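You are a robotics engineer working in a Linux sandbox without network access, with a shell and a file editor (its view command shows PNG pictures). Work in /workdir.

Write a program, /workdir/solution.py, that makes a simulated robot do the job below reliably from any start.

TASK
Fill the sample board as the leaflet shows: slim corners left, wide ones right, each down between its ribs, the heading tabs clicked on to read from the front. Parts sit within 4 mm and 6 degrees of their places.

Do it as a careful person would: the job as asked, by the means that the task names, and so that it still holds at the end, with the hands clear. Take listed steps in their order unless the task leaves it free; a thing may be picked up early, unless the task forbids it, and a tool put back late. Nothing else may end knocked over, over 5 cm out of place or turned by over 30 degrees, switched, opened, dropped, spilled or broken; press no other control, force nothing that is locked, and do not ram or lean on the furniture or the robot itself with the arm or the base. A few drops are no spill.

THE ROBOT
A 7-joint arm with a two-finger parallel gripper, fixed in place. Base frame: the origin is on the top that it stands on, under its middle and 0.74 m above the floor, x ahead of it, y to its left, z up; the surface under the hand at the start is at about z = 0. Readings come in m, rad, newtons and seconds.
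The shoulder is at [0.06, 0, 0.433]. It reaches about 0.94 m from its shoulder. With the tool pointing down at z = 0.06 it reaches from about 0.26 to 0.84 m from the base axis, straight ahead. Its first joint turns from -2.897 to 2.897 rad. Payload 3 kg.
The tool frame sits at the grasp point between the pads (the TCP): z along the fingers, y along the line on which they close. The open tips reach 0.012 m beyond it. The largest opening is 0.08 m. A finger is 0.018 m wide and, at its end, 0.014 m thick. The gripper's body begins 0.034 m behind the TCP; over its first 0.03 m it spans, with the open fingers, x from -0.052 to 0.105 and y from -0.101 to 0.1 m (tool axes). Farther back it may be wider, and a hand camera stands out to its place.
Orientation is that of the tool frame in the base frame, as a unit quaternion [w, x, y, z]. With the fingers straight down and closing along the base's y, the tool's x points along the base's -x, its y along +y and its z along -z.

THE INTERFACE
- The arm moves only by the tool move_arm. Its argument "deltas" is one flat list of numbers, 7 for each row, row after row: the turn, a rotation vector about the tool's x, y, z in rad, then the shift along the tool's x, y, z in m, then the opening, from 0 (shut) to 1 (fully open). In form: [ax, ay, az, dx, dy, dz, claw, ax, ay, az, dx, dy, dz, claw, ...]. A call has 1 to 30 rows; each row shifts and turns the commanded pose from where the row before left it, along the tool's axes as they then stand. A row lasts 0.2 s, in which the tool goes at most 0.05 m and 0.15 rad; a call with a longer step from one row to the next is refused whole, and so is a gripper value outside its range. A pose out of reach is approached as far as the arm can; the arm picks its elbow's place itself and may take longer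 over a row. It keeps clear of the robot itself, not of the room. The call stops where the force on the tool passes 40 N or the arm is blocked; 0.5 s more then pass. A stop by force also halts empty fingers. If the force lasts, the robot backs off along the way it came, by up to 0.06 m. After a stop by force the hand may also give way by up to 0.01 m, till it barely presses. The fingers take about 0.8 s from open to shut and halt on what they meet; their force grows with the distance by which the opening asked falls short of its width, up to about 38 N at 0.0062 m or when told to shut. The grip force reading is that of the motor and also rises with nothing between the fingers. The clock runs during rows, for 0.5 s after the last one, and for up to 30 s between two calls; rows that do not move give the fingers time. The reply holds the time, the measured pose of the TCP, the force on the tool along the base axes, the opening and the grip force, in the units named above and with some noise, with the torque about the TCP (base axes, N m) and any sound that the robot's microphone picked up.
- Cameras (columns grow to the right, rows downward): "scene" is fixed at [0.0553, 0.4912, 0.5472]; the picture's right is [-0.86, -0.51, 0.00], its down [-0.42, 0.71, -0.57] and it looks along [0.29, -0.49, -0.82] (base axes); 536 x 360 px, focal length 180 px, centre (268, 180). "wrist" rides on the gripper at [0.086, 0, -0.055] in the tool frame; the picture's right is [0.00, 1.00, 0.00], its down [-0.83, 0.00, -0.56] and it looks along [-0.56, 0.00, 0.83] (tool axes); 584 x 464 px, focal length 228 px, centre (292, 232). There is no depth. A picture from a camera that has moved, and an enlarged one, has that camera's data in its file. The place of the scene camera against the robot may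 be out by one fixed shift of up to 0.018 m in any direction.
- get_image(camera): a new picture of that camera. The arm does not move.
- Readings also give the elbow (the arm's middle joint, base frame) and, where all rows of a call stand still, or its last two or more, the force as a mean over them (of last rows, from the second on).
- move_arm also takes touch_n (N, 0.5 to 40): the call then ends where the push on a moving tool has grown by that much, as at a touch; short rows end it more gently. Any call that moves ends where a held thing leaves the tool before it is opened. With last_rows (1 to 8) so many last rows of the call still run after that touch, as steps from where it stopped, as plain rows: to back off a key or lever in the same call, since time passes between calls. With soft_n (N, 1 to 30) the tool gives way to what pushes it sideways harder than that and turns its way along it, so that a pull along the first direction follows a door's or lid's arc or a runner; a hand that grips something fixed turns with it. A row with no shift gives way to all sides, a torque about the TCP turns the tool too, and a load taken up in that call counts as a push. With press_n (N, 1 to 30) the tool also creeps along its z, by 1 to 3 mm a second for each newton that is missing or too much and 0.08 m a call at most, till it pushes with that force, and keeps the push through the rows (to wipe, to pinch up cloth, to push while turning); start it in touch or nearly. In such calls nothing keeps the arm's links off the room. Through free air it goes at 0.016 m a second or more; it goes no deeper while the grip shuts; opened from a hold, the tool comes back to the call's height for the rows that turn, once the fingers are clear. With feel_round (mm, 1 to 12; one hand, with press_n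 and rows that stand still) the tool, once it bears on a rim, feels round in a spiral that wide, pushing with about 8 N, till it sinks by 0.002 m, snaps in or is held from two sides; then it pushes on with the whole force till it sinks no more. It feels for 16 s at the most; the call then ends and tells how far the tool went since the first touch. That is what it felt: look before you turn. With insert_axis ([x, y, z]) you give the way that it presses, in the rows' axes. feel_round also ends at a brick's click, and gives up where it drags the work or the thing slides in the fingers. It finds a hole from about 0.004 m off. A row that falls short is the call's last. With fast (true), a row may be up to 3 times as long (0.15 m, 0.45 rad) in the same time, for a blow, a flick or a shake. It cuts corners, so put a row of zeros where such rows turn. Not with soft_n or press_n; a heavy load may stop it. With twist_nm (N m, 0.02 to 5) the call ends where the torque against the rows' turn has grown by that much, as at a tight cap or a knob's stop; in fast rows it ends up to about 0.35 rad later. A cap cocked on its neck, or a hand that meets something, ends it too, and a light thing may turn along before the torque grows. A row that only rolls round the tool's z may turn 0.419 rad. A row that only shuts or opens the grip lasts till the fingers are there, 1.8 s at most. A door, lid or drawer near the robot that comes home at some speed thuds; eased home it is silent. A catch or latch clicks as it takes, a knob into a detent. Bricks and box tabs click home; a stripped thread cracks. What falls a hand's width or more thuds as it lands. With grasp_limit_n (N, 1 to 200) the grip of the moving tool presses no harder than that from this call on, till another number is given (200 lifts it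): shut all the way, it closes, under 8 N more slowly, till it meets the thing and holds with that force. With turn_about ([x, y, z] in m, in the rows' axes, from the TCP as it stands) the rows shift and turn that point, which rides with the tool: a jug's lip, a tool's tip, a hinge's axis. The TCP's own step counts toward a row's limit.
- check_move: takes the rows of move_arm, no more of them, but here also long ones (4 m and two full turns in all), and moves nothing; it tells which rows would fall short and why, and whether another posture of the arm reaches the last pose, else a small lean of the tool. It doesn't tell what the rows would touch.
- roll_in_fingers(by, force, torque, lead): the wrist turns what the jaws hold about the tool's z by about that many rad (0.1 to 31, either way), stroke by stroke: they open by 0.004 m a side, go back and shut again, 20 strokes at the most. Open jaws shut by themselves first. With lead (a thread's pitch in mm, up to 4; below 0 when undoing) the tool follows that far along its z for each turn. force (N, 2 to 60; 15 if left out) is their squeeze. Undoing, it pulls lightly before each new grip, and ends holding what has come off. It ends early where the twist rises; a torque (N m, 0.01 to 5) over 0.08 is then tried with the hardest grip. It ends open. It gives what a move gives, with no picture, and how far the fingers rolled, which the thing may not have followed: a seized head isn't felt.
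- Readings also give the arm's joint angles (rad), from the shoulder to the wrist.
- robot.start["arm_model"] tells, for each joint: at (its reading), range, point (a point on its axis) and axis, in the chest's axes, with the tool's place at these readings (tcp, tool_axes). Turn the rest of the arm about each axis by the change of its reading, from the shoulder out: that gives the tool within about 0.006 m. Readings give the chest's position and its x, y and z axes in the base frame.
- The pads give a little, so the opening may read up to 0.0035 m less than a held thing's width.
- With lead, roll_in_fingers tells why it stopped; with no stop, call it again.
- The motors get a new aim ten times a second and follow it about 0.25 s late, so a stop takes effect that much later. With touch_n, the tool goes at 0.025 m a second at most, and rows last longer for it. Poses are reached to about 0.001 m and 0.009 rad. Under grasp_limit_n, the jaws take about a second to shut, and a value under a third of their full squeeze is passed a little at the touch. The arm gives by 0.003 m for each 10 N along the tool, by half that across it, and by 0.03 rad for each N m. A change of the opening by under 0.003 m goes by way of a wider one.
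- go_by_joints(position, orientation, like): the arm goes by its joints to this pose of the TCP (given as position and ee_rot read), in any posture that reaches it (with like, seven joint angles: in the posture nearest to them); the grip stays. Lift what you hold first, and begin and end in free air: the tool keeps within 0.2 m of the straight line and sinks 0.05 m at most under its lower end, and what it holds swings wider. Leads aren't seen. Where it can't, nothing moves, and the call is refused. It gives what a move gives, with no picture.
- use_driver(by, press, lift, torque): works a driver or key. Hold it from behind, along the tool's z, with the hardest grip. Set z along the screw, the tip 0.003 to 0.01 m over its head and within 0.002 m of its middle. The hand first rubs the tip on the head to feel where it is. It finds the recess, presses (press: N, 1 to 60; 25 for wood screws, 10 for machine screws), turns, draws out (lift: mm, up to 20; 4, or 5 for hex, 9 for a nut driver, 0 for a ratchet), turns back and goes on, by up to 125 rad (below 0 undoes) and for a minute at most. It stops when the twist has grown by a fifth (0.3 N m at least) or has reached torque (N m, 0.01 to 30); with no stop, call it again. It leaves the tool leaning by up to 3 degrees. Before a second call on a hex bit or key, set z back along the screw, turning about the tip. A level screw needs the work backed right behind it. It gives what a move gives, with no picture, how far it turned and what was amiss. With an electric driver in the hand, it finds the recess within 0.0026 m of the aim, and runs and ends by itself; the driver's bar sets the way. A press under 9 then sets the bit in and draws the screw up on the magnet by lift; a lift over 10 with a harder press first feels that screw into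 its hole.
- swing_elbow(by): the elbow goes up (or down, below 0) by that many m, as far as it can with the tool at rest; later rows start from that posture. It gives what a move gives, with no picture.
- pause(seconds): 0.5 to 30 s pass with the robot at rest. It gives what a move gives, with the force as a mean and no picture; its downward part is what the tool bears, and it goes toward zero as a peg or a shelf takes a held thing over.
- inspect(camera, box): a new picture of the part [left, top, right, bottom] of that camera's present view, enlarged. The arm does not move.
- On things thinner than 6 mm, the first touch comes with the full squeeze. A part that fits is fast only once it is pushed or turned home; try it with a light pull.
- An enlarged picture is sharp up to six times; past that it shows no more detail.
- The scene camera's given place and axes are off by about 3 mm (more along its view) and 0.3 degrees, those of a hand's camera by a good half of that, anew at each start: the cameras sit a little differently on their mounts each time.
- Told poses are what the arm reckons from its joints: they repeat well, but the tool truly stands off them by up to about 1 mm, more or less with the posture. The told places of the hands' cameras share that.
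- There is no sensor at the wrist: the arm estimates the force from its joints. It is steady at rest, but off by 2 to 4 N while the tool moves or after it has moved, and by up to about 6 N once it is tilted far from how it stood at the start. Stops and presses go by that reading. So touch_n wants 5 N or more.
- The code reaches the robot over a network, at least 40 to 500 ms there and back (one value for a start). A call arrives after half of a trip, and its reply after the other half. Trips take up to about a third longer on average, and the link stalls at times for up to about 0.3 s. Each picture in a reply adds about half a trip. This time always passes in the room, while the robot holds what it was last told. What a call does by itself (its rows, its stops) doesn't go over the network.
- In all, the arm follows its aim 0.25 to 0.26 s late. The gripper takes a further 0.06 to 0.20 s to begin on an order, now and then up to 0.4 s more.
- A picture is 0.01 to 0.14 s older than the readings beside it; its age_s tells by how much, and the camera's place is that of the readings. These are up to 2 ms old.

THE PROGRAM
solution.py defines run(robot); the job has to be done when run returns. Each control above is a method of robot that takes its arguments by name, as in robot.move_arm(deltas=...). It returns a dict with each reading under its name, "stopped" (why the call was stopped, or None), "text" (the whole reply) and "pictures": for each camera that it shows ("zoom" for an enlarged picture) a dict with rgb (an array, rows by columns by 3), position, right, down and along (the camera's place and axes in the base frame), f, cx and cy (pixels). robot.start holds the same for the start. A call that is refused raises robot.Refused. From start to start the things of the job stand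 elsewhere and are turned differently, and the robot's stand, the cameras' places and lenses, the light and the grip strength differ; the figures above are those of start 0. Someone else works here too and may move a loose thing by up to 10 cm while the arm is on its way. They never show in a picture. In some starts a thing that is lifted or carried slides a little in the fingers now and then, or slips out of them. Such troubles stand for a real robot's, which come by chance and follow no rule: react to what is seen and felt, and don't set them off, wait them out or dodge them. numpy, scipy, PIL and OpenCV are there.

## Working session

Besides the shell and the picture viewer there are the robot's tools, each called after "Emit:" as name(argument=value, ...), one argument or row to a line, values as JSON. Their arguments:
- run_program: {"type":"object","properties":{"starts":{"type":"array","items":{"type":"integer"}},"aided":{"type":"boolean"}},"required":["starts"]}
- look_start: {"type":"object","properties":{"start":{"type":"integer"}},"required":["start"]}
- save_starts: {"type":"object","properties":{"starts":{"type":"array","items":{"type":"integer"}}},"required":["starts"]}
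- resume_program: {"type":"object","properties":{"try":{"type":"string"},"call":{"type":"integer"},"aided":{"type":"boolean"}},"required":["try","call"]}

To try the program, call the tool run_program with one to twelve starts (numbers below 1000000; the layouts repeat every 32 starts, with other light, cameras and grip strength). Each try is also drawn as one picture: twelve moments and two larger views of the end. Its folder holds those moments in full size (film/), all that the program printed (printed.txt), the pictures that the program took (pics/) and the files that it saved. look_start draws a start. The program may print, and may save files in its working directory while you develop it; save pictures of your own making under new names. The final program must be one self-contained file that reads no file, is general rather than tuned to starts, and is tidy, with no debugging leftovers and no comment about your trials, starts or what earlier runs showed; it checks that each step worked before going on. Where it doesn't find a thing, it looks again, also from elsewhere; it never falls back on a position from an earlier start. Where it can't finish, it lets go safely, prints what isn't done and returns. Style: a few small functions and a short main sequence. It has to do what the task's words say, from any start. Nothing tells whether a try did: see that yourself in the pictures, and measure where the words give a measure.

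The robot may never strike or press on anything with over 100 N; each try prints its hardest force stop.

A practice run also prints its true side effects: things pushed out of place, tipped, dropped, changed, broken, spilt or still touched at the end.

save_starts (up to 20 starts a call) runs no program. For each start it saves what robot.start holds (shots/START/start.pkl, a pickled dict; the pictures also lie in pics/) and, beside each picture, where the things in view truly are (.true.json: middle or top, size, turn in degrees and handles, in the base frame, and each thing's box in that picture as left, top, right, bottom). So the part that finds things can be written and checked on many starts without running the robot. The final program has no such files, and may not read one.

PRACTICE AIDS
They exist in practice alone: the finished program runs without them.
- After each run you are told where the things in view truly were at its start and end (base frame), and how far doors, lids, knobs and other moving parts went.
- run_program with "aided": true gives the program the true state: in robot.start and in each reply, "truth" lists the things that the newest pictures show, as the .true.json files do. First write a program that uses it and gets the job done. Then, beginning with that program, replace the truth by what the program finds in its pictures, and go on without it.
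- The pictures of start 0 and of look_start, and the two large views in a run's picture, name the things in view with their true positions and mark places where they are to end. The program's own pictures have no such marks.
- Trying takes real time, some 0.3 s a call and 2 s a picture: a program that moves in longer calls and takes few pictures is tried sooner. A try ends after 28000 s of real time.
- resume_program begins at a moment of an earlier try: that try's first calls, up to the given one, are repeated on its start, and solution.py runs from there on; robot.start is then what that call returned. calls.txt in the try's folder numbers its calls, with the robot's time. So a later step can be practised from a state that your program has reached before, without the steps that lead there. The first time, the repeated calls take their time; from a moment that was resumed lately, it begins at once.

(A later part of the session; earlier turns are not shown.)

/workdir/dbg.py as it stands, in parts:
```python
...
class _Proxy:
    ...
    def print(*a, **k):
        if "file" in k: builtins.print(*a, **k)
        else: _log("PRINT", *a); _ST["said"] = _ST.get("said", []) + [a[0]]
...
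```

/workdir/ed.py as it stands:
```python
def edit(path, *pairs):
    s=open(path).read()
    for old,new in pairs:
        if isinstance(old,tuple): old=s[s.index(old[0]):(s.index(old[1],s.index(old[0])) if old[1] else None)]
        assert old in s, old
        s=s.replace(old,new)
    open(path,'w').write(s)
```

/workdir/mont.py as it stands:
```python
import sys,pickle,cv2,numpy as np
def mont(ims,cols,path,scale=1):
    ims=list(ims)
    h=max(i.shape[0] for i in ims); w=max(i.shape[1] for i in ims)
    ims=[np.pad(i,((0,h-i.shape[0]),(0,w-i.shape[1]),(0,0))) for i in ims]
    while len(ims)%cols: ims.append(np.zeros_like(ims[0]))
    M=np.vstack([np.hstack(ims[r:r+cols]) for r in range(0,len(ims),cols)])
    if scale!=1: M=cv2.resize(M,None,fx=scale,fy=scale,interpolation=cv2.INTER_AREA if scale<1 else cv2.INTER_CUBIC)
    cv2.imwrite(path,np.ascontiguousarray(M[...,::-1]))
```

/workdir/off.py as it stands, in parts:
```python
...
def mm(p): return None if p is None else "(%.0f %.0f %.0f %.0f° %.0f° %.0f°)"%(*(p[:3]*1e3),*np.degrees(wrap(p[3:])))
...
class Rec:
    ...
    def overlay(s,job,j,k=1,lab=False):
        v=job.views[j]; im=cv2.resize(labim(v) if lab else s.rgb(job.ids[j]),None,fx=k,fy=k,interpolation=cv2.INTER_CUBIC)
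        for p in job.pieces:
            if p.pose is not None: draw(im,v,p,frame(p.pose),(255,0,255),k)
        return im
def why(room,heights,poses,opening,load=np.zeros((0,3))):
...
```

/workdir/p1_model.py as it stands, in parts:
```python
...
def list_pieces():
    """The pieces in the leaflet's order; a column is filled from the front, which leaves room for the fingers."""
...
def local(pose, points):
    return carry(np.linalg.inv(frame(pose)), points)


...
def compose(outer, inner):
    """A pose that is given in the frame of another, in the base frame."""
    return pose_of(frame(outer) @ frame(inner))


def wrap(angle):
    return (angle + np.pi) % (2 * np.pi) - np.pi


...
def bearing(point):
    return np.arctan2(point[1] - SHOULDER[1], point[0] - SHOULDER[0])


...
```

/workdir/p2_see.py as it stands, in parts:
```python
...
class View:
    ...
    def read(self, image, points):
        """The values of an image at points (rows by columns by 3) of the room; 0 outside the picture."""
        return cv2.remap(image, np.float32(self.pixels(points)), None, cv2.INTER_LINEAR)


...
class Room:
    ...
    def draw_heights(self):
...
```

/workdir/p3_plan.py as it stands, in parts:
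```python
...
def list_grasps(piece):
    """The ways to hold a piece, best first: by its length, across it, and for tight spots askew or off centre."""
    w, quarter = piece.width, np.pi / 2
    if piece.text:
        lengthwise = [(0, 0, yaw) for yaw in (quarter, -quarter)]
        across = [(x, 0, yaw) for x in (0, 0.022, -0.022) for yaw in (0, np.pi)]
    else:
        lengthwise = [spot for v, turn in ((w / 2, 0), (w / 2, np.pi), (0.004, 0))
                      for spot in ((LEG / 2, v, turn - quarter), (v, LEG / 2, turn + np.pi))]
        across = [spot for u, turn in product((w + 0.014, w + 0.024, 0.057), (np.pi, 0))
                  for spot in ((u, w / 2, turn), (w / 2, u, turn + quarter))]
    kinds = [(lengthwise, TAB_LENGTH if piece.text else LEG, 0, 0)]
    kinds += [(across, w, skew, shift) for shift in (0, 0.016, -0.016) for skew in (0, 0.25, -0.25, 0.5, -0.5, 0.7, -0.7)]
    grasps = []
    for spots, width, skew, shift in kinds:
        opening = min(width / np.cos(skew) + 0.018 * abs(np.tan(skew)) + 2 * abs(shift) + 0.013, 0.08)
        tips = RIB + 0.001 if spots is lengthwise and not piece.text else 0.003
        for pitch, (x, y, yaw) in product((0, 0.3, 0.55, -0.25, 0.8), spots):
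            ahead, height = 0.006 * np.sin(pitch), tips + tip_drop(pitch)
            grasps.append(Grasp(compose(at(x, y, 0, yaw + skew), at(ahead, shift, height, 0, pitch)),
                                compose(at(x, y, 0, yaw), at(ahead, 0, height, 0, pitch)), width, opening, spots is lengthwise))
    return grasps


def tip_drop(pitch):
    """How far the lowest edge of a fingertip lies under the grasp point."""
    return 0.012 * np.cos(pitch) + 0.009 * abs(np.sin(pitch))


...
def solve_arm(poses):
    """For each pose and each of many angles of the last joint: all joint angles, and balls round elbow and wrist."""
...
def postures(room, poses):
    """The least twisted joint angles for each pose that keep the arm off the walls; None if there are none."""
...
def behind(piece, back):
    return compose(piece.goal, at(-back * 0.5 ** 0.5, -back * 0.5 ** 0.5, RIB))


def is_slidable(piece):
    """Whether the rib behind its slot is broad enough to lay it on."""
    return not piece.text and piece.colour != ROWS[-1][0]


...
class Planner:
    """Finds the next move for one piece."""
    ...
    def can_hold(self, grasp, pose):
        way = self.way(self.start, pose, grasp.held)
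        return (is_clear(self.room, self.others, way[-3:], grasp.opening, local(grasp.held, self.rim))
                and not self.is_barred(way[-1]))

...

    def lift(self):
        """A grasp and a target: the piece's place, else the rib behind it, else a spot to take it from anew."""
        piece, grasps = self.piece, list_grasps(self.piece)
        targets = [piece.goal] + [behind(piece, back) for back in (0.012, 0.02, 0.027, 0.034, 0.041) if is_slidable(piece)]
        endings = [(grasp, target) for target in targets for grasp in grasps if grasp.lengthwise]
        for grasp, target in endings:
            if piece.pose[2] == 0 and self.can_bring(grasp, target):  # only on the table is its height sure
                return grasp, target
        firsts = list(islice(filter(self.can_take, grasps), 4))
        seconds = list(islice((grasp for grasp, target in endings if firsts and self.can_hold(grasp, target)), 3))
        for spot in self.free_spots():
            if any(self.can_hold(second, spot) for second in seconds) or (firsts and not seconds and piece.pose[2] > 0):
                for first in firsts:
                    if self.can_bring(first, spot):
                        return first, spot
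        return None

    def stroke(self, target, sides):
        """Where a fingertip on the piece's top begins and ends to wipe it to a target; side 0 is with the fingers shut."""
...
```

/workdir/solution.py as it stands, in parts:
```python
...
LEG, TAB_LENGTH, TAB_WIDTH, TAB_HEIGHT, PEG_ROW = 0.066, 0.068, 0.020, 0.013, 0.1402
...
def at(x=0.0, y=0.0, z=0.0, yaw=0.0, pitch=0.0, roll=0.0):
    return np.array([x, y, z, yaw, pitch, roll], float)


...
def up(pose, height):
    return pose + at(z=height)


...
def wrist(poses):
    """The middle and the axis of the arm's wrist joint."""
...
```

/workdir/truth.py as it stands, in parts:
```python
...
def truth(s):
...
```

```bash
cd /workdir && cat p2_see.py; cat t7.py off.py
```

```text
# ---------------------------------------------------------------- seeing

FLAT, FREE = at(0.001, 0.001, 0, 0.02), at(0.001, 0.001, 0.001, 0.02, 0.025, 0.025)  # the steps of a fit


def tints(rgb):
    log = np.log(cv2.GaussianBlur(np.float32(rgb), (0, 0), 0.7) + 6)
    return np.dstack([log[..., 0] - log[..., 1], log[..., 2] - log[..., 1], log.mean(-1)])


def shade_gaps(tint, brightness_weight):
    """For each colour, how unlike it each pixel is."""
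    weight = np.float32([1, 1, brightness_weight])
    gaps = []
    for start, end in np.float32(list(SHADES.values())) * weight:
        offset, line = tint * weight - start, end - start
        share = np.clip(offset @ line / (line @ line + 1e-9), 0, 1)
        gaps.append(np.square(offset - share[..., None] * line).sum(-1))
    return np.array(gaps)


def fill_patches(mask, trim):
    """A mask with its holes and bites filled in, and without specks and lines less than trim pixels across."""
    cv2.drawContours(mask, cv2.findContours(mask, cv2.RETR_EXTERNAL, cv2.CHAIN_APPROX_SIMPLE)[0], -1, 1, cv2.FILLED)
    mask = cv2.morphologyEx(mask, cv2.MORPH_OPEN, cv2.getStructuringElement(cv2.MORPH_ELLIPSE, (trim, trim)))
    for patch in cv2.findContours(mask, cv2.RETR_EXTERNAL, cv2.CHAIN_APPROX_SIMPLE)[0]:
        if cv2.contourArea(patch) > 0.55 * cv2.contourArea(cv2.convexHull(patch)):
            cv2.fillConvexPoly(mask, cv2.convexHull(patch), 1)
    return mask


class View:
    """A picture of the hand camera, sorted into colours, with what the hand hides left out."""

    def __init__(self, picture, hand, opening, grey, mount):
        self.told = np.eye(4)
        self.told[:3] = np.transpose([picture[key] for key in ("right", "down", "along", "position")])
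        self.focal, self.centre = picture["f"], np.array([picture["cx"], picture["cy"]]) - 0.5
        self.remount(mount)
        self.tint = tints(picture["rgb"]) - grey
        self.clear = np.ones(self.tint.shape[:2], np.float32)
        for box in fingers(opening) + [((-0.022, 0.022), (-0.104, 0.104), (0.036, 0.06))]:
            self.hide(carry(hand, lattice(box, 1)))
        ground = self.clear * (shade_gaps(self.tint, 0).argmin(0) < 2)
        light, weight = (cv2.GaussianBlur(image, (0, 0), 20) for image in (ground * self.tint[..., 2], ground))
        self.tint[..., 2] -= light / (weight + 1e-6)
        gaps = shade_gaps(self.tint, 0.2)
        self.label, self.label_but_tabs = gaps.argmin(0), gaps[:-len(TAB_COLOURS)].argmin(0)

    def remount(self, mount):
        """Corrects the camera's told place by a shift and a turn in its own axes."""
        error = np.eye(4)
        error[:3, :3], error[:3, 3] = Rotation.from_rotvec(mount[3:]).as_matrix(), mount[:3]
        self.camera = self.told @ error
        self.eye = self.camera[:3, 3]

    def pixels(self, points):
        seen = (points - self.eye) @ self.camera[:3, :3]
        return self.centre + self.focal * seen[..., :2] / np.maximum(seen[..., 2:], 0.01)

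    def on_plane(self, pixels, z):
        rays = np.c_[(pixels - self.centre) / self.focal, np.ones(len(pixels))] @ self.camera[:3, :3].T
        return self.eye + rays * (z - self.eye[2]) / rays[:, 2:]

    def hide(self, points):
        hull = cv2.convexHull(np.int32(self.pixels(points).round()))
        cv2.fillConvexPoly(self.clear, hull, 0)
        cv2.polylines(self.clear, [hull], True, 0, 5)

    def paint(self, colour):
        mask = np.uint8((self.label if colour in TAB_COLOURS else self.label_but_tabs) == list(SHADES).index(colour))
        if colour in ("black", "blue", "green"):  # the wood's tint bleeds a pixel deep into these
            mask = cv2.dilate(mask, cv2.getStructuringElement(cv2.MORPH_CROSS, (3, 3)))
        if colour in TAB_COLOURS:
            mask = fill_patches(mask, int(0.003 * self.focal / self.eye[2]) * 2 + 1)
        return cv2.GaussianBlur(np.float32(mask), (0, 0), 0.8)

    def steepness(self, points):
        """How well points are seen, from 1 (from straight above) down to 0 (from the side)."""
        return 1 / (1 + 16 * (np.square(self.eye - points)[..., :2].sum(-1) / np.square(self.eye[2] - points[..., 2])) ** 2)

    def read(self, image, points):
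        """The values of an image at points (rows by columns by 3) of the room; 0 outside the picture."""
        return cv2.remap(image, np.float32(self.pixels(points)), None, cv2.INTER_LINEAR)


def floor_grid(pose, half, step):
    """A square of level points round a pose, in rows along its x and columns along its y."""
    points = carry(frame(pose), lattice(((-half, half), (-half, half), (0, 0)), step))
    side = round(len(points) ** 0.5)
    return points.reshape(side, side, 3)


def largest_patch(mask, trim):
    """The largest connected part of a mask that is at least trim cells across."""
    mask = cv2.morphologyEx(np.uint8(mask), cv2.MORPH_OPEN, np.ones((trim, trim), np.uint8))
    count, labels, stats, _ = cv2.connectedComponentsWithStats(mask)
    return labels == (1 + stats[1:, cv2.CC_STAT_AREA].argmax() if count > 1 else -1)


def spot_board(view):
    """The rough pose of the board, or None unless all its felt is in view."""
    grid = floor_grid(at(*view.eye[:2], FELT_Z), 0.6, 0.003)
    felt = grid[largest_patch(view.read(view.paint("felt") * view.clear, grid) > 0.5, 5)]
    if len(felt) < 4:
        return None
    centre, size, degrees = cv2.minAreaRect(np.float32(felt[:, :2]))
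    if np.abs(np.sort(size) - 2 * FELT_HALF).max() > 0.02:
        return None
    yaw = np.radians(degrees) + (size[0] > size[1]) * np.pi / 2
    return at(*centre, yaw=wrap(yaw + np.pi * (np.cos(yaw - bearing(centre)) < 0)))


def follow_board(view, board):
    """The rough pose of a board that was seen before, though pieces now cut its felt up; None if it is not near."""
    felt = Piece("board", "felt", 0, slab(*FELT_HALF, 0), board)
    pose, score = refit(felt, view, up(board, FELT_Z), at(0.1, 0.1, 0, 0.3), at(0.002, 0.002, 0, 0.01))
    return up(pose, -FELT_Z) if score > 0.3 else None


def felt_border(view):
    """The places in the picture, finer than a pixel, where felt or grey turns into wood."""
    warmth = view.tint[..., 0] - view.tint[..., 1] - 0.17
    clear = cv2.erode(view.clear, np.ones((21, 21)))
    found = []
    for du, dv in ((1, 0), (0, 1)):
        here, there = warmth[:-1, :-1], np.roll(warmth, (-dv, -du), (0, 1))[:-1, :-1]
        v, u = np.nonzero((here * there < 0) & (clear[:-1, :-1] > 0))
        share = here[v, u] / (here[v, u] - there[v, u])
        found.append(np.c_[u + share * du, v + share * dv])
    return np.concatenate(found)


def calibrate(views, board):
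    """Fits the camera's mount and the board's pose to the felt's border. Also gives the misfit, in pixels."""
    def misfit(x, view, pixels):
        view.remount(x[:6])
        points = view.on_plane(pixels, FELT_Z)
        outside = (np.abs(local(at(x[6], x[7], yaw=x[8]), points)[:, :2]) - FELT_HALF).max(1)
        return outside * view.focal / np.linalg.norm(points - view.eye, axis=1) - 100 * x[9]

    def misfits(x, edges):
        return np.concatenate([misfit(x, view, pixels) for view, pixels in edges] + [x[:6] / 0.01])

    x = np.r_[np.zeros(6), board[[0, 1, 3]], 0]
    borders = [(view, felt_border(view)) for view in views]
    for reach in (12, 4, 1.5):
        edges = [(view, pixels[np.abs(misfit(x, view, pixels)) < reach]) for view, pixels in borders]
        x = least_squares(misfits, x, args=(edges,), loss="cauchy", f_scale=reach / 5, x_scale=0.001).x
    return x[:6], at(x[6], x[7], yaw=x[8]), np.median(np.abs(misfits(x, edges)))


class Room:
    """The table between its walls and the leaflet on it, as a map of heights."""
    CELL, HALF = 0.001, 0.9

    def __init__(self, views, board):
        self.board = board
        grid = floor_grid(board, 0.8, 0.004)
        wood = np.max([view.read(view.paint("table") * view.clear, grid) for view in views], 0) > 0.6
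        wood |= (np.abs(local(board, grid)[..., :2]) < FELT_HALF + 2 * RIM).all(-1)
        wood = largest_patch(wood, 3)
        table = grid[wood]
        self.axes = min((at(yaw=board[3] + turn) for turn in np.arange(-0.3, 0.3, 0.005)),
                        key=lambda axes: np.ptp(local(axes, table)[:, 1]))
        x, y, _ = local(self.axes, table).T
        self.back, self.right, self.left = x.max(), y.min(), y.max()
        x, y, _ = np.moveaxis(local(self.axes, grid), -1, 0)
        behind = (local(board, grid)[..., 0] > 0) & (x < self.back) & (y > self.right) & (y < self.left)
        leaflet = largest_patch(behind & ~wood, 9)
        self.foot, self.sides = x[leaflet].min(), (y[leaflet].min(), y[leaflet].max())
        self.wedge = carry(frame(self.axes), np.array([(self.foot + u, v, z) for v in self.sides for u, z in (
            (0, 0), (LEAFLET_DEPTH, 0), (LEAFLET_DEPTH, LEAFLET_HEIGHT))]))
        self.bare = self.draw_heights()

    def draw_heights(self):
        grid = floor_grid(at(), self.HALF, self.CELL)
        x, y, _ = np.moveaxis(local(self.axes, grid), -1, 0)
        gap = 0.007
        heights = np.clip((x + gap - self.foot) / LEAFLET_DEPTH * LEAFLET_HEIGHT, 0, LEAFLET_HEIGHT + gap)
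        heights *= (y > self.sides[0] - gap) & (y < self.sides[1] + gap)
        heights[(x > self.back - gap) | (y < self.right + gap) | (y > self.left - gap)] = 2
        heights[(np.abs(local(self.board, grid)[..., :2]) < FELT_HALF + RIM + 0.002).all(-1)] = FELT_Z
        return np.float32(heights)

    def blank(self, view):
        """Leaves the walls, the leaflet and the robot's plate out of a view."""
        pixels = np.argwhere(np.ones_like(view.clear))[:, ::-1]
        view.clear *= (self.under(view.on_plane(pixels, 0)) < 0.02).reshape(view.clear.shape)
        view.hide(self.wedge)
        view.hide(lattice(PLATE, 1))

    def cells(self, points):
        last = len(self.bare) - 1
        return np.int32(np.clip((points[..., :2] + self.HALF) / self.CELL + 0.5, 0, last))

    def under(self, points, heights=None):
        cells = self.cells(points)
        return (self.bare if heights is None else heights)[cells[..., 0], cells[..., 1]]


def likeness(piece, matrices, sights, reach):
    """For each placing of a piece, from 0 to 1: how well its paint fills its outline and ends there."""
    start, end = piece.outline[:, :2], np.roll(piece.outline[:, :2], -1, 0)
    lengths = np.linalg.norm(end - start, axis=1)
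    counts = np.int32(np.ceil(lengths / 0.009))
    side, share = np.repeat(np.arange(len(counts)), counts), np.concatenate([(np.arange(n) + 0.5) / n for n in counts])
    along, (height, painted) = (end - start)[side], piece.outline[side, 2:].T
    tops = carry(matrices, np.c_[start[side] + share[:, None] * along, height])
    normals = np.c_[along[:, 1], -along[:, 0], 0 * side] / lengths[side, None] @ np.swapaxes(matrices[:, :3, :3], 1, 2)
    total, weight, best_seen = 0, 1e-9, 0
    for view, paint in sights:
        slant = (view.eye - tops) / (view.eye - tops)[..., 2:]
        facing = (slant * normals).sum(-1)
        flank = (facing > 0) * painted
        edges = tops - (flank * height)[..., None] * matrices[:, None, :3, 2]
        seen = view.read(view.clear, edges - reach * normals) * view.read(view.clear, edges + reach * normals)
        # A flank that is seen at a grazing angle mirrors the ground, so its foot is a poor witness.
        trust = seen * np.where(flank * (facing < 0.5), 0.3, 1) * view.steepness(tops)
        contrast = sum(view.read(paint, edges - k * reach * normals) - view.read(paint, edges + k * reach * normals)
                       for k in (0.5, 1)) / 2
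        filled = (seen * view.read(paint, tops - 0.006 * normals)).sum(1) / (seen.sum(1) + 1e-9)
        total, weight = total + (trust * contrast).sum(1) * filled, weight + trust.sum(1)
        best_seen = np.maximum(best_seen, seen.mean(1))
    return total / weight * np.minimum(best_seen / 0.6, 1)


def fit(piece, sights, start, steps, place=frame):
    """Climbs from a start to the pose whose placing best explains the pictures; gives it with its likeness."""
    moves = np.array([move for move in product(*[(0, -step, step) if step else (0,) for step in steps])
                      if np.count_nonzero(move) <= 3])
    for scale in (4, 4, 2, 2, 2, 1, 1, 1, 0.5, 0.5, 0.25, 0.25):
        trials = start + scale * moves
        start = trials[likeness(piece, place(trials), sights, max(0.0015 * scale, 0.002)).argmax()]
    return start, likeness(piece, place(start[None]), sights, 0.003)[0]


def fit_resting(piece, sights, start):
    """Fits a piece as lying flat on the table or the board, unless it fits clearly better as propped up."""
    flat, flat_score = fit(piece, sights, start, up(FLAT, 0.001 * (start[2] > 0)))
    free, free_score = fit(piece, sights, flat, FREE)
    raised = (top_of(piece, free) - top_of(piece, flat))[:, 2].max() > 0.006
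    return (free, free_score) if raised and free_score > flat_score + 0.08 else (flat, flat_score)


def read_tab(tab, pose, views):
    """Turns a tab's pose the way its lettering runs; also tells how well that could be read."""
    word = cv2.putText(np.zeros((120, 800), np.uint8), tab.text, (20, 100), cv2.FONT_HERSHEY_SIMPLEX, 3, 255, 12)
    x, y, w, h = cv2.boundingRect(word)
    size = [round(length / 0.0005) for length in LETTERING[tab.text]]
    word = cv2.GaussianBlur(cv2.resize(np.float32(word[y:y + h, x:x + w]), size, interpolation=cv2.INTER_AREA), (0, 0), 1.2)
    face = floor_grid(compose(pose, at(z=TAB_HEIGHT, yaw=-np.pi / 2)), 0.03, 0.0005)[41:-41]
    match = np.zeros(2)
    for view in views:
        patch = view.read(view.tint, face)[..., 2]
        match += view.read(view.clear, face).mean() * np.array(
            [cv2.matchTemplate(np.float32(turned), word, cv2.TM_CCOEFF_NORMED).max() for turned in (patch, patch[::-1, ::-1])])
    return compose(pose, at(yaw=np.pi * match.argmax())), match.max()


def likely_poses(piece, sights, room):
    """Rough poses, best first and each in another spot, at which a piece of this colour may lie."""
    grid = floor_grid(room.board, 0.7, 0.005)
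    grid[..., 2] = room.under(grid)
    votes = sum(view.steepness(grid) * view.read((paint - 0.4) * view.clear, grid + (0, 0, 0.015)) for view, paint in sights)
    seeds = grid[(votes > 0.01) & (grid[..., 2] < 0.02)]
    poses = np.array([at(*seed, yaw) for seed in seeds for yaw in np.arange(0, 2 * np.pi, 0.2)]).reshape(-1, 6)
    if len(poses):
        poses[:, :3] = carry(frame(poses), np.array([(-0.008, -0.008, 0)]) * (not piece.text))[:, 0]
        scores = np.concatenate([likeness(piece, frame(some), sights, 0.007) for some in np.array_split(poses, len(poses) // 5000 + 1)])
        while scores.max() > 0.15:
            best = poses[scores.argmax()]
            scores[np.linalg.norm(poses[:, :2] - best[:2], axis=1) < 0.03] = 0
            yield best


def is_seen_home(piece, sights):
    pose, score = fit(piece, sights, piece.goal, FLAT)
    return score > 0.3 and apart(piece, pose, piece.goal) < 0.004


def search(pieces, views, room):
    """Finds the pieces of one colour anywhere on the table; the pose of one that isn't seen becomes None."""
    sights = [(view, view.paint(pieces[0].colour)) for view in views]
    for piece in pieces:
        piece.seated = piece.seated and is_seen_home(piece, sights)
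        piece.pose = piece.goal if piece.seated else None
    loose, found = [piece for piece in pieces if not piece.seated], []
    spots = (rough for rough in likely_poses(pieces[len(pieces) // 2], sights, room)
             if not any(piece.seated and apart(piece, rough, piece.goal) < 0.02 for piece in pieces))
    for rough in islice(spots, len(loose) and len(loose) + 2):
        near = [sight for sight in sights if sight[0].read(sight[0].clear, top_of(pieces[0], rough)[None]).any()]
        found.append([fit_resting(piece, near, rough) for piece in loose])
    table = np.array([[score for _, score in fits] for fits in found]).reshape(len(found), len(loose))
    for spot, number in zip(*linear_sum_assignment(-table)):
        piece, (pose, score) = loose[number], found[spot][number]
        if score > 0.35:
            piece.pose = read_tab(piece, pose, views)[0] if piece.text else pose


def find_pieces(pieces, views, room):
    """Finds all the pieces; one with nothing under it lies flat, however it looks."""
    for colour in dict.fromkeys(piece.colour for piece in pieces):
        search([piece for piece in pieces if piece.colour == colour], views, room)
    for piece in pieces:
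        if piece.pose is not None and piece.pose[2] != 0 and not piece.seated:
            props = room.under(carry(frame(piece.pose), rim_points(piece)), height_map(room, pieces, piece))
            if not ((props > 0.01) & (props < 0.06)).any():
                sights = [(view, view.paint(piece.colour)) for view in views]
                piece.pose, _ = fit(piece, sights, piece.pose * (1, 1, 0, 1, 0, 0), FLAT)


def refit(piece, view, start, spread, steps, place=frame):
    """Fits a piece in one view, beginning anywhere within spread of start."""
    sights = [(view, view.paint(piece.colour))]
    scale = np.where(steps, steps, 1)
    trials = start + scale * lattice([(-r, r) for r in spread / scale], 5)
    return fit(piece, sights, trials[likeness(piece, place(trials), sights, 0.006).argmax()], steps, place)

from off import *
def dry(run,s):
    job=Rec(run,s).job(); print('START',s,mm(job.room.board),[p.name for p in job.pieces if p.pose is None or p.pose[2]!=0],flush=True)
    for p in job.pieces:
        if p.pose is None: continue
        for k in range(5):
            t0=time.time(); P=Planner(job.room,job.pieces,p,job.arm.pose,[])
            if can_be_pushed_home(p):
                plan=P.stroke(p.goal,(0,)); print('      slide',plan and mm(plan[0])); break
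            plan=P.lift()
            if plan:
                g,T=plan
                if T is not p.goal and (V or T[2]>0): print('   ',p.name,mm(p.pose),'grasp',mm(g.pose),'->',mm(T) if T[2]==0 else 'behind %.0f'%(np.linalg.norm((T-p.goal)[:2])*1e3),'%.1fs'%(time.time()-t0))
                p.pose=T
                if T is p.goal: break
            else:
                plan=P.drag(); print('    DRAG',p.name,mm(p.pose),plan and (mm(plan[0]),mm(plan[1]),plan[2]),'%.1fs'%(time.time()-t0))
                if not plan: break
                p.pose=p.pose+plan[1]-plan[0]; p.pose[2]=0; p.pose[4:]=0
        else: print('    LOOP',p.name)
        p.pose=p.goal
V=0
for s in sys.argv[2:]: dry(int(sys.argv[1]),int(s))
import pickle,glob,numpy as np,cv2,time,sys
from mont import mont
for f in sorted(glob.glob('p[0-9]_*.py')): exec(compile(open(f).read(),f,'exec'))
np.set_printoptions(suppress=True,linewidth=200)
def mm(p): return None if p is None else "(%.0f %.0f %.0f %.0f° %.0f° %.0f°)"%(*(p[:3]*1e3),*np.degrees(wrap(p[3:])))
def draw(im,view,piece,M,col=(0,255,0),k=1):
    P=carry(M,piece.outline[:,:3]); cv2.polylines(im,[np.int32(((view.pixels(P)+.5)*k-.5)*16)],True,col,1,cv2.LINE_AA,4)
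SHOW=np.array([(220,190,130),(120,170,170),(0,0,0),(255,255,255),(255,230,0),(110,50,20),(255,0,0),(0,200,0),(0,0,255),(255,120,0)],np.uint8)
def labim(v): return (SHOW[v.label]*(.5+.5*v.clear[...,None])+np.array([60,0,60])*(1-v.clear[...,None])).astype(np.uint8)
class Rec:
    def __init__(s,run,start):
        D=pickle.load(open(f'runs/{run:03d}_start{start}/rec.pkl','rb')); s.D=D
        s.looks={r['pic']:r for r in D['rec'] if r['kind']=='look'}; s.fits={r['pic']:r for r in D['rec'] if r['kind']=='refit'}
        s.surveys=[r for r in D['rec'] if r['kind']=='survey']
    def mount(s,i): return ([r for r in s.surveys if r['pic']<i] or s.surveys)[-1 if i>s.surveys[0]['pic'] else 0]['mount']
    def view(s,i,mount=None): L=s.looks[i]; return View(L['picture'],L['hand'],L['width'],s.D['grey'],s.mount(i) if mount is None else mount)
    def rgb(s,i): return s.looks[i]['picture']['rgb']
    def job(s,k=0,find=False,n=10):
        S=s.surveys[k]; job=Job.__new__(Job); job.mount=S['mount']; job.ids=list(range(S['pic']-n+1,S['pic']+1)); job.views=V=[s.view(i,S['mount']) for i in job.ids]
        job.room=Room(V,S['board']); job.pieces=list_pieces()
        for v in V: job.room.blank(v)
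        for p,q in zip(job.pieces,S['poses']): p.goal=compose(S['board'],p.slot); p.pose=q
        if find:
            find_pieces(job.pieces,V,job.room)
        class FakeArm:
            pose=at(.4,0,.1,0,.3); barred=[]
            def reaches(s,p): return True
        job.arm=FakeArm(); return job
    def crop(s,i,k=2,half=100,lab=False):
        v=s.view(i); F=s.fits[i]; p={p.name:p for p in list_pieces()}[F['piece']]
        im=cv2.resize(labim(v) if lab else s.rgb(i),None,fx=k,fy=k,interpolation=cv2.INTER_CUBIC)
        if F['true'] is not None: draw(im,v,p,frame(F['true']*(1,1,1,1,0,0)),(0,255,0),k)
        draw(im,v,p,F['M'],(255,0,255),k)
        c=np.int32(v.pixels(carry(F['M0'],np.array([[.028,.028,.01]] if not p.text else [[0,0,.01]])))[0]*k); h=half*k
        return cv2.copyMakeBorder(im,h,h,h,h,cv2.BORDER_CONSTANT)[c[1]:c[1]+2*h,c[0]:c[0]+2*h]
    def overlay(s,job,j,k=1,lab=False):
        v=job.views[j]; im=cv2.resize(labim(v) if lab else s.rgb(job.ids[j]),None,fx=k,fy=k,interpolation=cv2.INTER_CUBIC)
        for p in job.pieces:
            if p.pose is not None: draw(im,v,p,frame(p.pose),(255,0,255),k)
        return im
def why(room,heights,poses,opening,load=np.zeros((0,3))):
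    way=refine(poses,.02,.2)
    for i,pose in list(enumerate(way))[::-1]:
        for n,pts in [(f'hand{k}',lattice(b,.02)) for k,b in enumerate(HAND)]+[(f'fing{k}',lattice(b,.006)) for k,b in enumerate(fingers(opening))]+[('load',load)]:
            P=carry(frame(pose),pts)
            if not is_free(room,heights,P):
                k=(P[:,2]-room.under(P,heights)).argmin(); return f'{n} {i}/{len(way)} '+(f'{P[k].round(3)} h={room.under(P,heights)[k]:.3f}' if P[k,2]<room.under(P,heights)[k] else 'plate')
    d=np.linalg.norm(wrist(way)[0]-SHOULDER,axis=-1)
    if d.min()<.21: return f'cramped {d.min():.3f} at {mm(way[d.argmin()])}'
    if max(abs(twist(p)) for p in way)>2.8: return 'twist'
    return 'ok' if is_clear(room,heights,poses,opening,load) else 'joint/plate'
def explain(job,p,target,sl=slice(0,30)):
    room=job.room; H=height_map(room,job.pieces); O=height_map(room,[q for q in job.pieces if q is not p])
    for g in list_grasps(p)[sl]:
        h=compose(p.pose,g.pose); a=why(room,H,route(room,job.arm.pose,hover(h,p.pose))+[h],g.opening)
        h2=compose(target,g.held); trip=[hover(h,p.pose)]+route(room,hover(h,p.pose),hover(h2,target))+[h2]
        print('     ',mm(g.pose),a,'|',why(room,O,trip,g.opening,local(g.held,rim_points(p))))
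```

```bash
cd /workdir && python - <<'E'
s=open('off.py').read()
i=s.index("    d=np.linalg.norm(wrist(way)[0]")
j=s.index("def explain")
s=s[:i]+'''    J=postures(room,way)
    if J is None:
        for pose in way[::-1]:
            if postures(room,pose[None]) is None:
                if postures(None,pose[None]) is not None: return f'walls at {mm(pose)}'
                q=solve_arm(pose[None])[0][0]; ok=np.isfinite(q).all(-1)&(np.abs(q[:,4])<1.7)
                if not ok.any(): return f'no ik {mm(pose)}'
                q=q[ok]; ex=np.maximum(JOINT_RANGE[:,0]-q,q-JOINT_RANGE[:,1]); b=ex.max(1).argmin()
                return f'joint {ex[b].argmax()+1} {q[b].round(2)} at {mm(pose)}'
    if np.abs(np.diff(J[:,3:],axis=0)).max()>=.7: return 'jump'
    return 'ok'
'''+s[j:]
open('off.py','w').write(s)
E
cat > t12.py <<'E'
from off import *
job=Rec(16,1).job(); room=job.room
print(mm(room.board))
for p in job.pieces[:10]: p.pose=p.goal
p=job.pieces[10]; print(p.name,mm(p.pose),mm(p.goal))
P=Planner(room,job.pieces,p,job.arm.pose,[])
for back in (0,.027,.041):
  T=behind(p,back) if back else p.goal
  print('back',back)
  for g in list_grasps(p):
    if g.lengthwise and g.pose[4]>.2:
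        way=P.way(P.start,T,g.held)
        print('  ',mm(g.held),mm(way[-1]),why(room,P.others,way[-3:],g.opening,local(g.held,P.rim)))
E
python t12.py
```

```text
(293 235 0 1° 0° 0°)
wide red corner (539 486 0 136° 0° 0°) (205 126 14 136° 0° 0°)
back 0
   (33 9 20 -90° 17° 0°) (175 142 34 46° 17° 0°) hand0 11/12 plate
   (9 33 20 -180° 17° 0°) (175 109 34 -44° 17° 0°) hand0 12/13 plate
   (33 13 20 90° 17° 0°) (172 140 34 -134° 17° 0°) hand0 11/12 plate
   (13 33 20 -0° 17° 0°) (172 111 34 136° 17° 0°) hand0 12/13 plate
   (33 2 20 -90° 17° 0°) (179 147 34 46° 17° 0°) hand0 11/12 plate
   (2 33 20 -180° 17° 0°) (180 104 34 -44° 17° 0°) hand0 12/13 plate
   (33 8 21 -90° 32° 0°) (175 143 35 46° 32° 0°) hand0 11/12 plate
   (8 33 21 -180° 32° 0°) (176 108 35 -44° 32° 0°) hand0 12/13 plate
   (33 14 21 90° 32° 0°) (171 139 35 -134° 32° 0°) hand0 11/12 plate
   (14 33 21 -0° 32° 0°) (171 112 35 136° 32° 0°) hand0 12/13 plate
   (33 1 21 -90° 32° 0°) (180 148 35 46° 32° 0°) hand0 10/11 plate
   (1 33 21 -180° 32° 0°) (181 103 35 -44° 32° 0°) hand0 12/13 plate
   (33 7 21 -90° 46° 0°) (176 144 35 46° 46° 0°) hand0 11/12 plate
   (7 33 21 -180° 46° 0°) (177 107 35 -44° 46° 0°) hand0 12/13 plate
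   (33 15 21 90° 46° 0°) (170 138 35 -134° 46° 0°) hand0 11/12 plate
   (15 33 21 -0° 46° 0°) (171 113 35 136° 46° 0°) hand0 12/13 plate
   (33 -0 21 -90° 46° 0°) (181 149 35 46° 46° 0°) hand0 10/11 plate
   (-0 33 21 -180° 46° 0°) (182 102 35 -44° 46° 0°) hand0 12/13 plate
back 0.027
   (33 9 20 -90° 17° 0°) (202 143 39 46° 17° 0°) hand0 10/11 plate
   (9 33 20 -180° 17° 0°) (202 109 39 -44° 17° 0°) hand0 11/12 plate
   (33 13 20 90° 17° 0°) (199 140 39 -134° 17° 0°) hand0 10/11 plate
   (13 33 20 -0° 17° 0°) (199 111 39 136° 17° 0°) hand0 11/12 plate
   (33 2 20 -90° 17° 0°) (206 148 39 46° 17° 0°) hand0 10/11 plate
   (2 33 20 -180° 17° 0°) (207 104 39 -44° 17° 0°) hand0 11/12 plate
   (33 8 21 -90° 32° 0°) (202 144 40 46° 32° 0°) hand0 10/11 plate
   (8 33 21 -180° 32° 0°) (203 108 40 -44° 32° 0°) hand0 11/12 plate
   (33 14 21 90° 32° 0°) (198 139 40 -134° 32° 0°) hand0 10/11 plate
   (14 33 21 -0° 32° 0°) (198 112 40 136° 32° 0°) hand0 11/12 plate
   (33 1 21 -90° 32° 0°) (207 149 40 46° 32° 0°) hand0 10/11 plate
   (1 33 21 -180° 32° 0°) (208 103 40 -44° 32° 0°) hand0 11/12 plate
   (33 7 21 -90° 46° 0°) (203 144 40 46° 46° 0°) hand0 10/11 plate
   (7 33 21 -180° 46° 0°) (204 107 40 -44° 46° 0°) hand0 11/12 plate
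   (33 15 21 90° 46° 0°) (197 138 40 -134° 46° 0°) hand0 10/11 plate
   (15 33 21 -0° 46° 0°) (198 113 40 136° 46° 0°) hand0 11/12 plate
   (33 -0 21 -90° 46° 0°) (208 149 40 46° 46° 0°) hand1 10/11 [0.257 0.2   0.032] h=0.033
   (-0 33 21 -180° 46° 0°) (209 102 40 -44° 46° 0°) hand0 11/12 plate
back 0.041
   (33 9 20 -90° 17° 0°) (216 143 39 46° 17° 0°) hand0 9/10 plate
   (9 33 20 -180° 17° 0°) (216 109 39 -44° 17° 0°) hand0 11/12 plate
   (33 13 20 90° 17° 0°) (213 140 39 -134° 17° 0°) hand0 10/11 plate
   (13 33 20 -0° 17° 0°) (213 112 39 136° 17° 0°) hand0 11/12 plate
   (33 2 20 -90° 17° 0°) (220 148 39 46° 17° 0°) hand0 9/10 plate
   (2 33 20 -180° 17° 0°) (221 104 39 -44° 17° 0°) hand0 10/11 plate
   (33 8 21 -90° 32° 0°) (216 144 40 46° 32° 0°) hand0 9/10 plate
   (8 33 21 -180° 32° 0°) (217 108 40 -44° 32° 0°) hand0 11/12 plate
   (33 14 21 90° 32° 0°) (212 139 40 -134° 32° 0°) hand0 10/11 plate
   (14 33 21 -0° 32° 0°) (212 113 40 136° 32° 0°) hand0 11/12 plate
   (33 1 21 -90° 32° 0°) (221 149 40 46° 32° 0°) hand0 9/10 plate
   (1 33 21 -180° 32° 0°) (222 103 40 -44° 32° 0°) hand0 10/11 plate
   (33 7 21 -90° 46° 0°) (217 145 40 46° 46° 0°) hand1 9/10 [0.267 0.195 0.032] h=0.033
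   (7 33 21 -180° 46° 0°) (218 107 40 -44° 46° 0°) hand0 10/11 plate
   (33 15 21 90° 46° 0°) (211 138 40 -134° 46° 0°) hand0 10/11 plate
   (15 33 21 -0° 46° 0°) (212 113 40 136° 46° 0°) hand0 11/12 plate
   (33 -0 21 -90° 46° 0°) (222 150 40 46° 46° 0°) hand1 9/10 [0.271 0.2   0.032] h=0.033
   (-0 33 21 -180° 46° 0°) (223 103 40 -44° 46° 0°) hand0 10/11 plate
```

```bash
cd /workdir && cat truth.py | head -40; ls shots/1 shots/1/pics; python - <<'E'
import json
d=json.load(open('shots/1/pics/000_wrist.true.json')) if True else 0
print(str(d)[:1500])
E
```

```text
import json,glob,numpy as np,pickle,os
def truth(s):
    T={}
    for f in glob.glob(f'/workdir/shots/{s}/pics/*.true.json'):
        for t in json.load(open(f))['things']: T[t['name']]=t
    f=f'/workdir/runs/010_start{s}/views.pkl'
    if os.path.exists(f):
        for c in pickle.load(open(f,'rb'))['views'][:5 if s in(3,5,28,31) else 10]:
            for t in c['truth'] or []: T[t['name']]=t
    return T
shots/1:
pics
start.pkl

shots/1/pics:
000_scene.json
000_scene.png
000_scene.true.json
000_wrist.json
000_wrist.png
000_wrist.true.json
{'time_s': 0.0, 'things': [{'name': 'sample board', 'centre': [0.293, 0.234, 0.011], 'size': [0.336, 0.317, 0.022], 'yaw': -89.0, 'tilt': 0, 'foot_top_z': [0.0, 0.022], 'box': [28, 69, 292, 263]}, {'name': 'slim black corner sample', 'centre': [0.291, -0.035, 0.009], 'size': [0.093, 0.055, 0.017], 'yaw': -81.0, 'tilt': 0, 'foot_top_z': [0.0, 0.017], 'box': [0, 167, 48, 205]}, {'name': 'slim white corner sample', 'centre': [0.351, 0.476, 0.009], 'size': [0.093, 0.055, 0.017], 'yaw': -94.0, 'tilt': 0, 'foot_top_z': [0.0, 0.017], 'box': [307, 201, 361, 233]}, {'name': 'slim gold corner sample', 'centre': [0.365, -0.161, 0.009], 'size': [0.093, 0.055, 0.017], 'yaw': -92.0,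 'tilt': 0, 'foot_top_z': [0.0, 0.017], 'box': [0, 211, 8, 234]}, {'name': 'slim brown corner sample', 'centre': [0.282, 0.614, 0.009], 'size': [0.093, 0.055, 0.017], 'yaw': -104.0, 'tilt': 0, 'foot_top_z': [0.0, 0.017], 'box': [399, 158, 457, 198]}, {'name': 'slim red corner sample', 'centre': [0.443, 0.483, 0.009], 'size': [0.093, 0.055, 0.017], 'yaw': -87.0, 'tilt': 0, 'foot_top_z': [0.0, 0.017], 'box': [308, 243, 357, 270]}, {'name': 'medium black corner sample', 'centre': [0.18, -0.091, 0.009], 'size': [0.093, 0.059, 0.017], 'yaw': -110.0, 'tilt': 0, 'foot_top_z': [0.0, 0.017]}, {'name': 'medium white corner sample', 'centre': [0.212, 0.494, 0.009], 'size': [0.093, 0.059, 0.017], 'yaw': -100.0, 'tilt': 0, 'foot_top_z': [0.0, 0.017], 'box': [325, 108, 391, 158]}, {'name': 'medium gold corner sample', 'centre
```

```bash
cd /workdir && cat > t13.py <<'E'
# which ending does each front slot have, over all layouts (bare room, board only)
from off import *
from truth import truth
class Bare(Room):
    def __init__(s,board):
        s.board=board; s.axes=at(yaw=board[3]); s.back=s.foot=2; s.left=2; s.right=-2; s.sides=(5,6); s.bare=s.draw_heights()
def board_of(s):
    t=truth(s)['sample board']; c=t['centre']; yaw=np.radians(t['yaw']+90)
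    return at(c[0],c[1],0,wrap(yaw+np.pi*(np.cos(yaw-bearing(c))<0)))
def test(board):
    room=Bare(board); pieces=list_pieces(); out=[]
    for p in pieces: p.goal=compose(board,p.slot)
    for p in pieces:
        P=Planner(room,pieces,p,at(.4,0,.1,0,.3),[])
        e=next(((g,T) for g,T in P.endings() if P.can_hold(g,T)),None)
        if e is None: out.append(p.name+' NONE')
        elif e[1] is not p.goal:
            p.pose=e[1]; st=Planner(room,pieces,p,at(.4,0,.1,0,.3),[]).stroke(p.goal,(0,))
            out.append('%s %.0f p%.2f%s'%(p.name[:-7],np.linalg.norm((e[1]-p.goal)[:2])*1e3,e[0].pose[4],'' if st else ' NOSTROKE'))
        p.pose=p.goal
    return out
if __name__=='__main__':
  for s in range(32):
    b=board_of(s); print(s,mm(b),test(b),flush=True)
E
python - <<'E'
from ed import edit
edit('p3_plan.py',('''    def lift(self):
        """A grasp and a target: the piece's place, else the rib behind it, else a spot to take it from anew."""
        piece, grasps = self.piece, list_grasps(self.piece)
        targets = [piece.goal] + [behind(piece, back) for back in (0.012, 0.02, 0.027, 0.034, 0.041) if is_slidable(piece)]
        endings = [(grasp, target) for target in targets for grasp in grasps if grasp.lengthwise]
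''','''    def endings(self):
        """The grasps with which a piece may be laid in its place, and then those for the rib behind it."""
        piece = self.piece
        targets = [piece.goal] + [behind(piece, back) for back in (0.012, 0.02, 0.027, 0.034, 0.041) if is_slidable(piece)]
        return [(grasp, target) for target in targets for grasp in list_grasps(piece) if grasp.lengthwise]

    def lift(self):
        """A grasp and a target: the piece's place, else the rib behind it, else a spot to take it from anew."""
        piece, grasps, endings = self.piece, list_grasps(self.piece), self.endings()
'''),("product((0, 0.3, 0.55, -0.25, 0.8), spots)","product((0, 0.3, 0.55, -0.25, 0.7, 0.8), spots)"))
E
time python t13.py
```

```text
0 (349 233 0 3° 0° 0°) []
1 (293 234 0 1° 0° 0°) ['wide red 34 p0.70']
2 (363 286 0 -3° 0° 0°) []
3 (347 -163 0 -49° 0° 0°) []
4 (308 232 0 0° 0° 0°) ['wide red 20 p0.70']
5 (367 -73 0 -1° 0° 0°) []
6 (332 137 0 -1° 0° 0°) ['wide red 12 p0.55']
7 (344 331 0 -1° 0° 0°) []
8 (354 296 0 -1° 0° 0°) []
9 (302 249 0 1° 0° 0°) ['wide red 20 p0.70']
10 (272 280 0 4° 0° 0°) ['wide red 34 p0.55']
11 (334 140 0 -5° 0° 0°) ['wide red 12 p0.70']
12 (356 35 0 4° 0° 0°) []
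13 (303 242 0 -1° 0° 0°) ['wide red 20 p0.70']
14 (363 -67 0 0° 0° 0°) []
15 (360 236 0 -2° 0° 0°) []
16 (357 245 0 0° 0° 0°) []
17 (302 231 0 0° 0° 0°) ['wide red 20 p0.70']
18 (361 132 0 2° 0° 0°) []
19 (309 238 0 3° 0° 0°) ['wide red 27 p0.70']
20 (324 137 0 1° 0° 0°) ['medium red 12 p0.55', 'wide red 12 p0.55']
21 (308 288 0 -5° 0° 0°) []
22 (287 283 0 -5° 0° 0°) ['wide red 12 p0.55']
23 (298 241 0 2° 0° 0°) ['wide red 27 p0.55']
24 (292 279 0 0° 0° 0°) ['wide red 20 p0.55']
25 (356 133 0 -3° 0° 0°) []
26 (356 239 0 3° 0° 0°) []
27 (270 283 0 0° 0° 0°) ['wide red 34 p0.55']
28 (354 -66 0 -5° 0° 0°) []
29 (329 125 0 1° 0° 0°) ['medium red 20 p0.30']
30 (288 238 0 -2° 0° 0°) ['wide red 34 p0.70']
31 (369 36 0 -1° 0° 0°) []
real	2m3.730s
user	2m1.481s
sys	0m6.969s
```

```bash
cd /workdir && cat t9.py; cat > t14.py <<'E'
from off import *
job=Rec(16,2).job(); room=job.room
print(mm(room.board),room.axes,room.foot,room.sides,room.left,room.right,room.back)
for p in job.pieces[:16]: p.pose=p.goal
p=job.pieces[16]; print(p.name,mm(p.pose),mm(p.goal))
P=Planner(room,job.pieces,p,job.arm.pose,[])
from collections import Counter
C=Counter()
for g in list_grasps(p):
    way=P.way(P.start,p.pose,g.pose); r=why(room,P.heights,way,g.opening); C[r.split()[0]]+=1
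    if not r.startswith(('hand','fing')): print(mm(g.pose),mm(way[-1]),r)
print(C)
C=Counter()
for side,x,pitch,turn in product((0,1,-1),(0,.024,-.024),(.3,.55,0,.8),np.arange(-np.pi,np.pi,np.pi/12)):
    tip = compose(at(x,0,TAB_HEIGHT, turn - p.slot[3]), at(0.006 * np.sin(pitch), 0.047 * side, tip_drop(pitch), 0, pitch)); first=compose(p.pose,tip)
    r=why(room,P.others,[up(first,.03),first],.08*abs(side)); C[r.split()[0]]+=1
    if not r.startswith(('hand','fing')): print(side,x,mm(first),r)
print(C)
E
python t14.py | cut -c1-170 | tail -50
```

```text
from off import *
def plot(job,path=None,extra=()):
    H=height_map(job.room,job.pieces); im=np.uint8(255-np.clip(H,0,.1)[...,None]*np.array([2000,2000,2000]))
    im=np.ascontiguousarray(im)
    def px(P): return job.room.cells(P)[:,::-1].copy()
    for p in job.pieces:
        if p.pose is not None: cv2.fillPoly(im,[px(top_of(p,p.pose))],SHOW[list(SHADES).index(p.colour)].tolist())
        cv2.polylines(im,[px(top_of(p,p.goal))],True,(0,120,120),1)
    cv2.fillPoly(im,[px(np.array([(-.15,-.13,0),(.146,-.13,0),(.146,.217,0),(-.15,.217,0)]))],(150,150,200))
    return im[::-1,::-1][100:950,100:1500]
if __name__=='__main__':
    ims=[]
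    for s,n in ((2,'medium tab'),(7,'medium black corner'),(10,'medium tab')):
        job=Rec(16,s).job(); p=[p for p in job.pieces if p.name==n][0]; ims.append(plot(job))
        print(s,mm(p.pose),job.room.left,job.room.back,job.room.foot,job.room.sides,mm(job.room.axes))
    mont(ims,2,'v/a.png',.55)
(364 285 0 -3° 0° 0°) [0.         0.         0.         0.00147305 0.         0.        ] 0.550203382429868 (np.float64(0.07351601278963055), np.float64(0.493719663666087
medium tab (674 564 0 -92° 0° 0°) (504 277 14 -93° 0° 0°)
(-15 -15 18 -140° 40° 0°) (660 579 18 128° 40° 0°) no ik (660 579 18 128° 40° 0°)
Counter({'hand0': 764, 'hand1': 1, 'no': 1, 'fing2': 1, 'hand2': 1})
0 -0.024 (671 590 28 148° 46° 0°) no ik (671 590 28 148° 46° 0°)
1 0 (676 611 25 -2° 0° 0°) no ik (676 611 25 -2° 0° 0°)
1 0 (664 609 25 13° 0° 0°) no ik (664 609 25 13° 0° 0°)
1 0 (652 605 25 28° 0° 0°) no ik (652 605 25 28° 0° 0°)
1 0 (642 598 25 43° 0° 0°) no ik (642 598 25 43° 0° 0°)
1 0 (631 545 28 118° 46° 0°) no ik (631 545 28 118° 46° 0°)
1 0.024 (627 545 28 88° 46° 0°) no ik (627 545 28 88° 46° 0°)
1 -0.024 (628 592 28 88° 32° 0°) no ik (628 592 28 88° 32° 0°)
1 -0.024 (629 580 28 103° 32° 0°) no ik (629 580 28 103° 32° 0°)
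1 -0.024 (677 635 25 -2° 0° 0°) no ik (677 635 25 -2° 0° 0°)
1 -0.024 (664 633 25 13° 0° 0°) no ik (664 633 25 13° 0° 0°)
1 -0.024 (653 629 25 28° 0° 0°) no ik (653 629 25 28° 0° 0°)
1 -0.024 (643 622 25 43° 0° 0°) no ik (643 622 25 43° 0° 0°)
1 -0.024 (635 612 25 58° 0° 0°) no ik (635 612 25 58° 0° 0°)
1 -0.024 (638 559 28 133° 46° 0°) no ik (638 559 28 133° 46° 0°)
-1 0 (642 598 25 -137° 0° 0°) no ik (642 598 25 -137° 0° 0°)
-1 0 (634 588 25 -122° 0° 0°) no ik (634 588 25 -122° 0° 0°)
-1 0 (629 577 25 -107° 0° 0°) no ik (629 577 25 -107° 0° 0°)
-1 0 (627 565 25 -92° 0° 0°) no ik (627 565 25 -92° 0° 0°)
-1 0 (672 611 28 178° 46° 0°) no ik (672 611 28 178° 46° 0°)
-1 0 (684 610 28 163° 46° 0°) no ik (684 610 28 163° 46° 0°)
-1 -0.024 (642 621 27 -137° 17° 0°) no ik (642 621 27 -137° 17° 0°)
-1 -0.024 (634 611 27 -122° 17° 0°) no ik (634 611 27 -122° 17° 0°)
-1 -0.024 (630 599 27 -107° 17° 0°) no ik (630 599 27 -107° 17° 0°)
-1 -0.024 (661 633 28 -167° 32° 0°) no ik (661 633 28 -167° 32° 0°)
-1 -0.024 (643 622 25 -137° 0° 0°) no ik (643 622 25 -137° 0° 0°)
-1 -0.024 (635 612 25 -122° 0° 0°) no ik (635 612 25 -122° 0° 0°)
-1 -0.024 (630 601 25 -107° 0° 0°) no ik (630 601 25 -107° 0° 0°)
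-1 -0.024 (628 589 25 -92° 0° 0°) no ik (628 589 25 -92° 0° 0°)
-1 -0.024 (629 577 25 -77° 0° 0°) no ik (629 577 25 -77° 0° 0°)
-1 -0.024 (634 565 25 -62° 0° 0°) no ik (634 565 25 -62° 0° 0°)
-1 -0.024 (672 635 28 178° 46° 0°) no ik (672 635 28 178° 46° 0°)
-1 -0.024 (660 632 28 -167° 46° 0°) no ik (660 632 28 -167° 46° 0°)
-1 -0.024 (685 634 28 163° 46° 0°) no ik (685 634 28 163° 46° 0°)
Counter({'hand0': 768, 'hand1': 56, 'no': 34, 'hand2': 6})
```

```bash
cd /workdir && python t9.py && python - <<'E'
from off import *
R=Rec(16,2); job=R.job(); room=job.room
print(room.foot,room.sides,room.left,room.right,room.back)
mont([R.overlay(job,j) for j in (6,7)],2,'v/b.png',1)
E
```

```text
2 (674 564 0 -92° 0° 0°) 0.7944222902262372 0.7478254971120386 0.550203382429868 (np.float64(0.07351601278963055), np.float64(0.4937196636660875)) (0 0 0 0° 0° 0°)
7 (215 89 0 128° 0° 0°) 0.8474404066911515 0.7462834371464347 0.5509857612265374 (np.float64(0.12578147042167867), np.float64(0.5435946015499569)) (0 0 0 0° 0° 0°)
10 (615 557 0 -106° 0° 0°) 0.7943621977848613 0.6977843295119734 0.5045032761135916 (np.float64(0.07140592649008423), np.float64(0.49223085140658174)) (0 0 0 0° 0° 0°)
0.550203382429868 (np.float64(0.07351601278963055), np.float64(0.4937196636660875)) 0.7944222902262372 -0.2278629973982729 0.7478254971120386
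```

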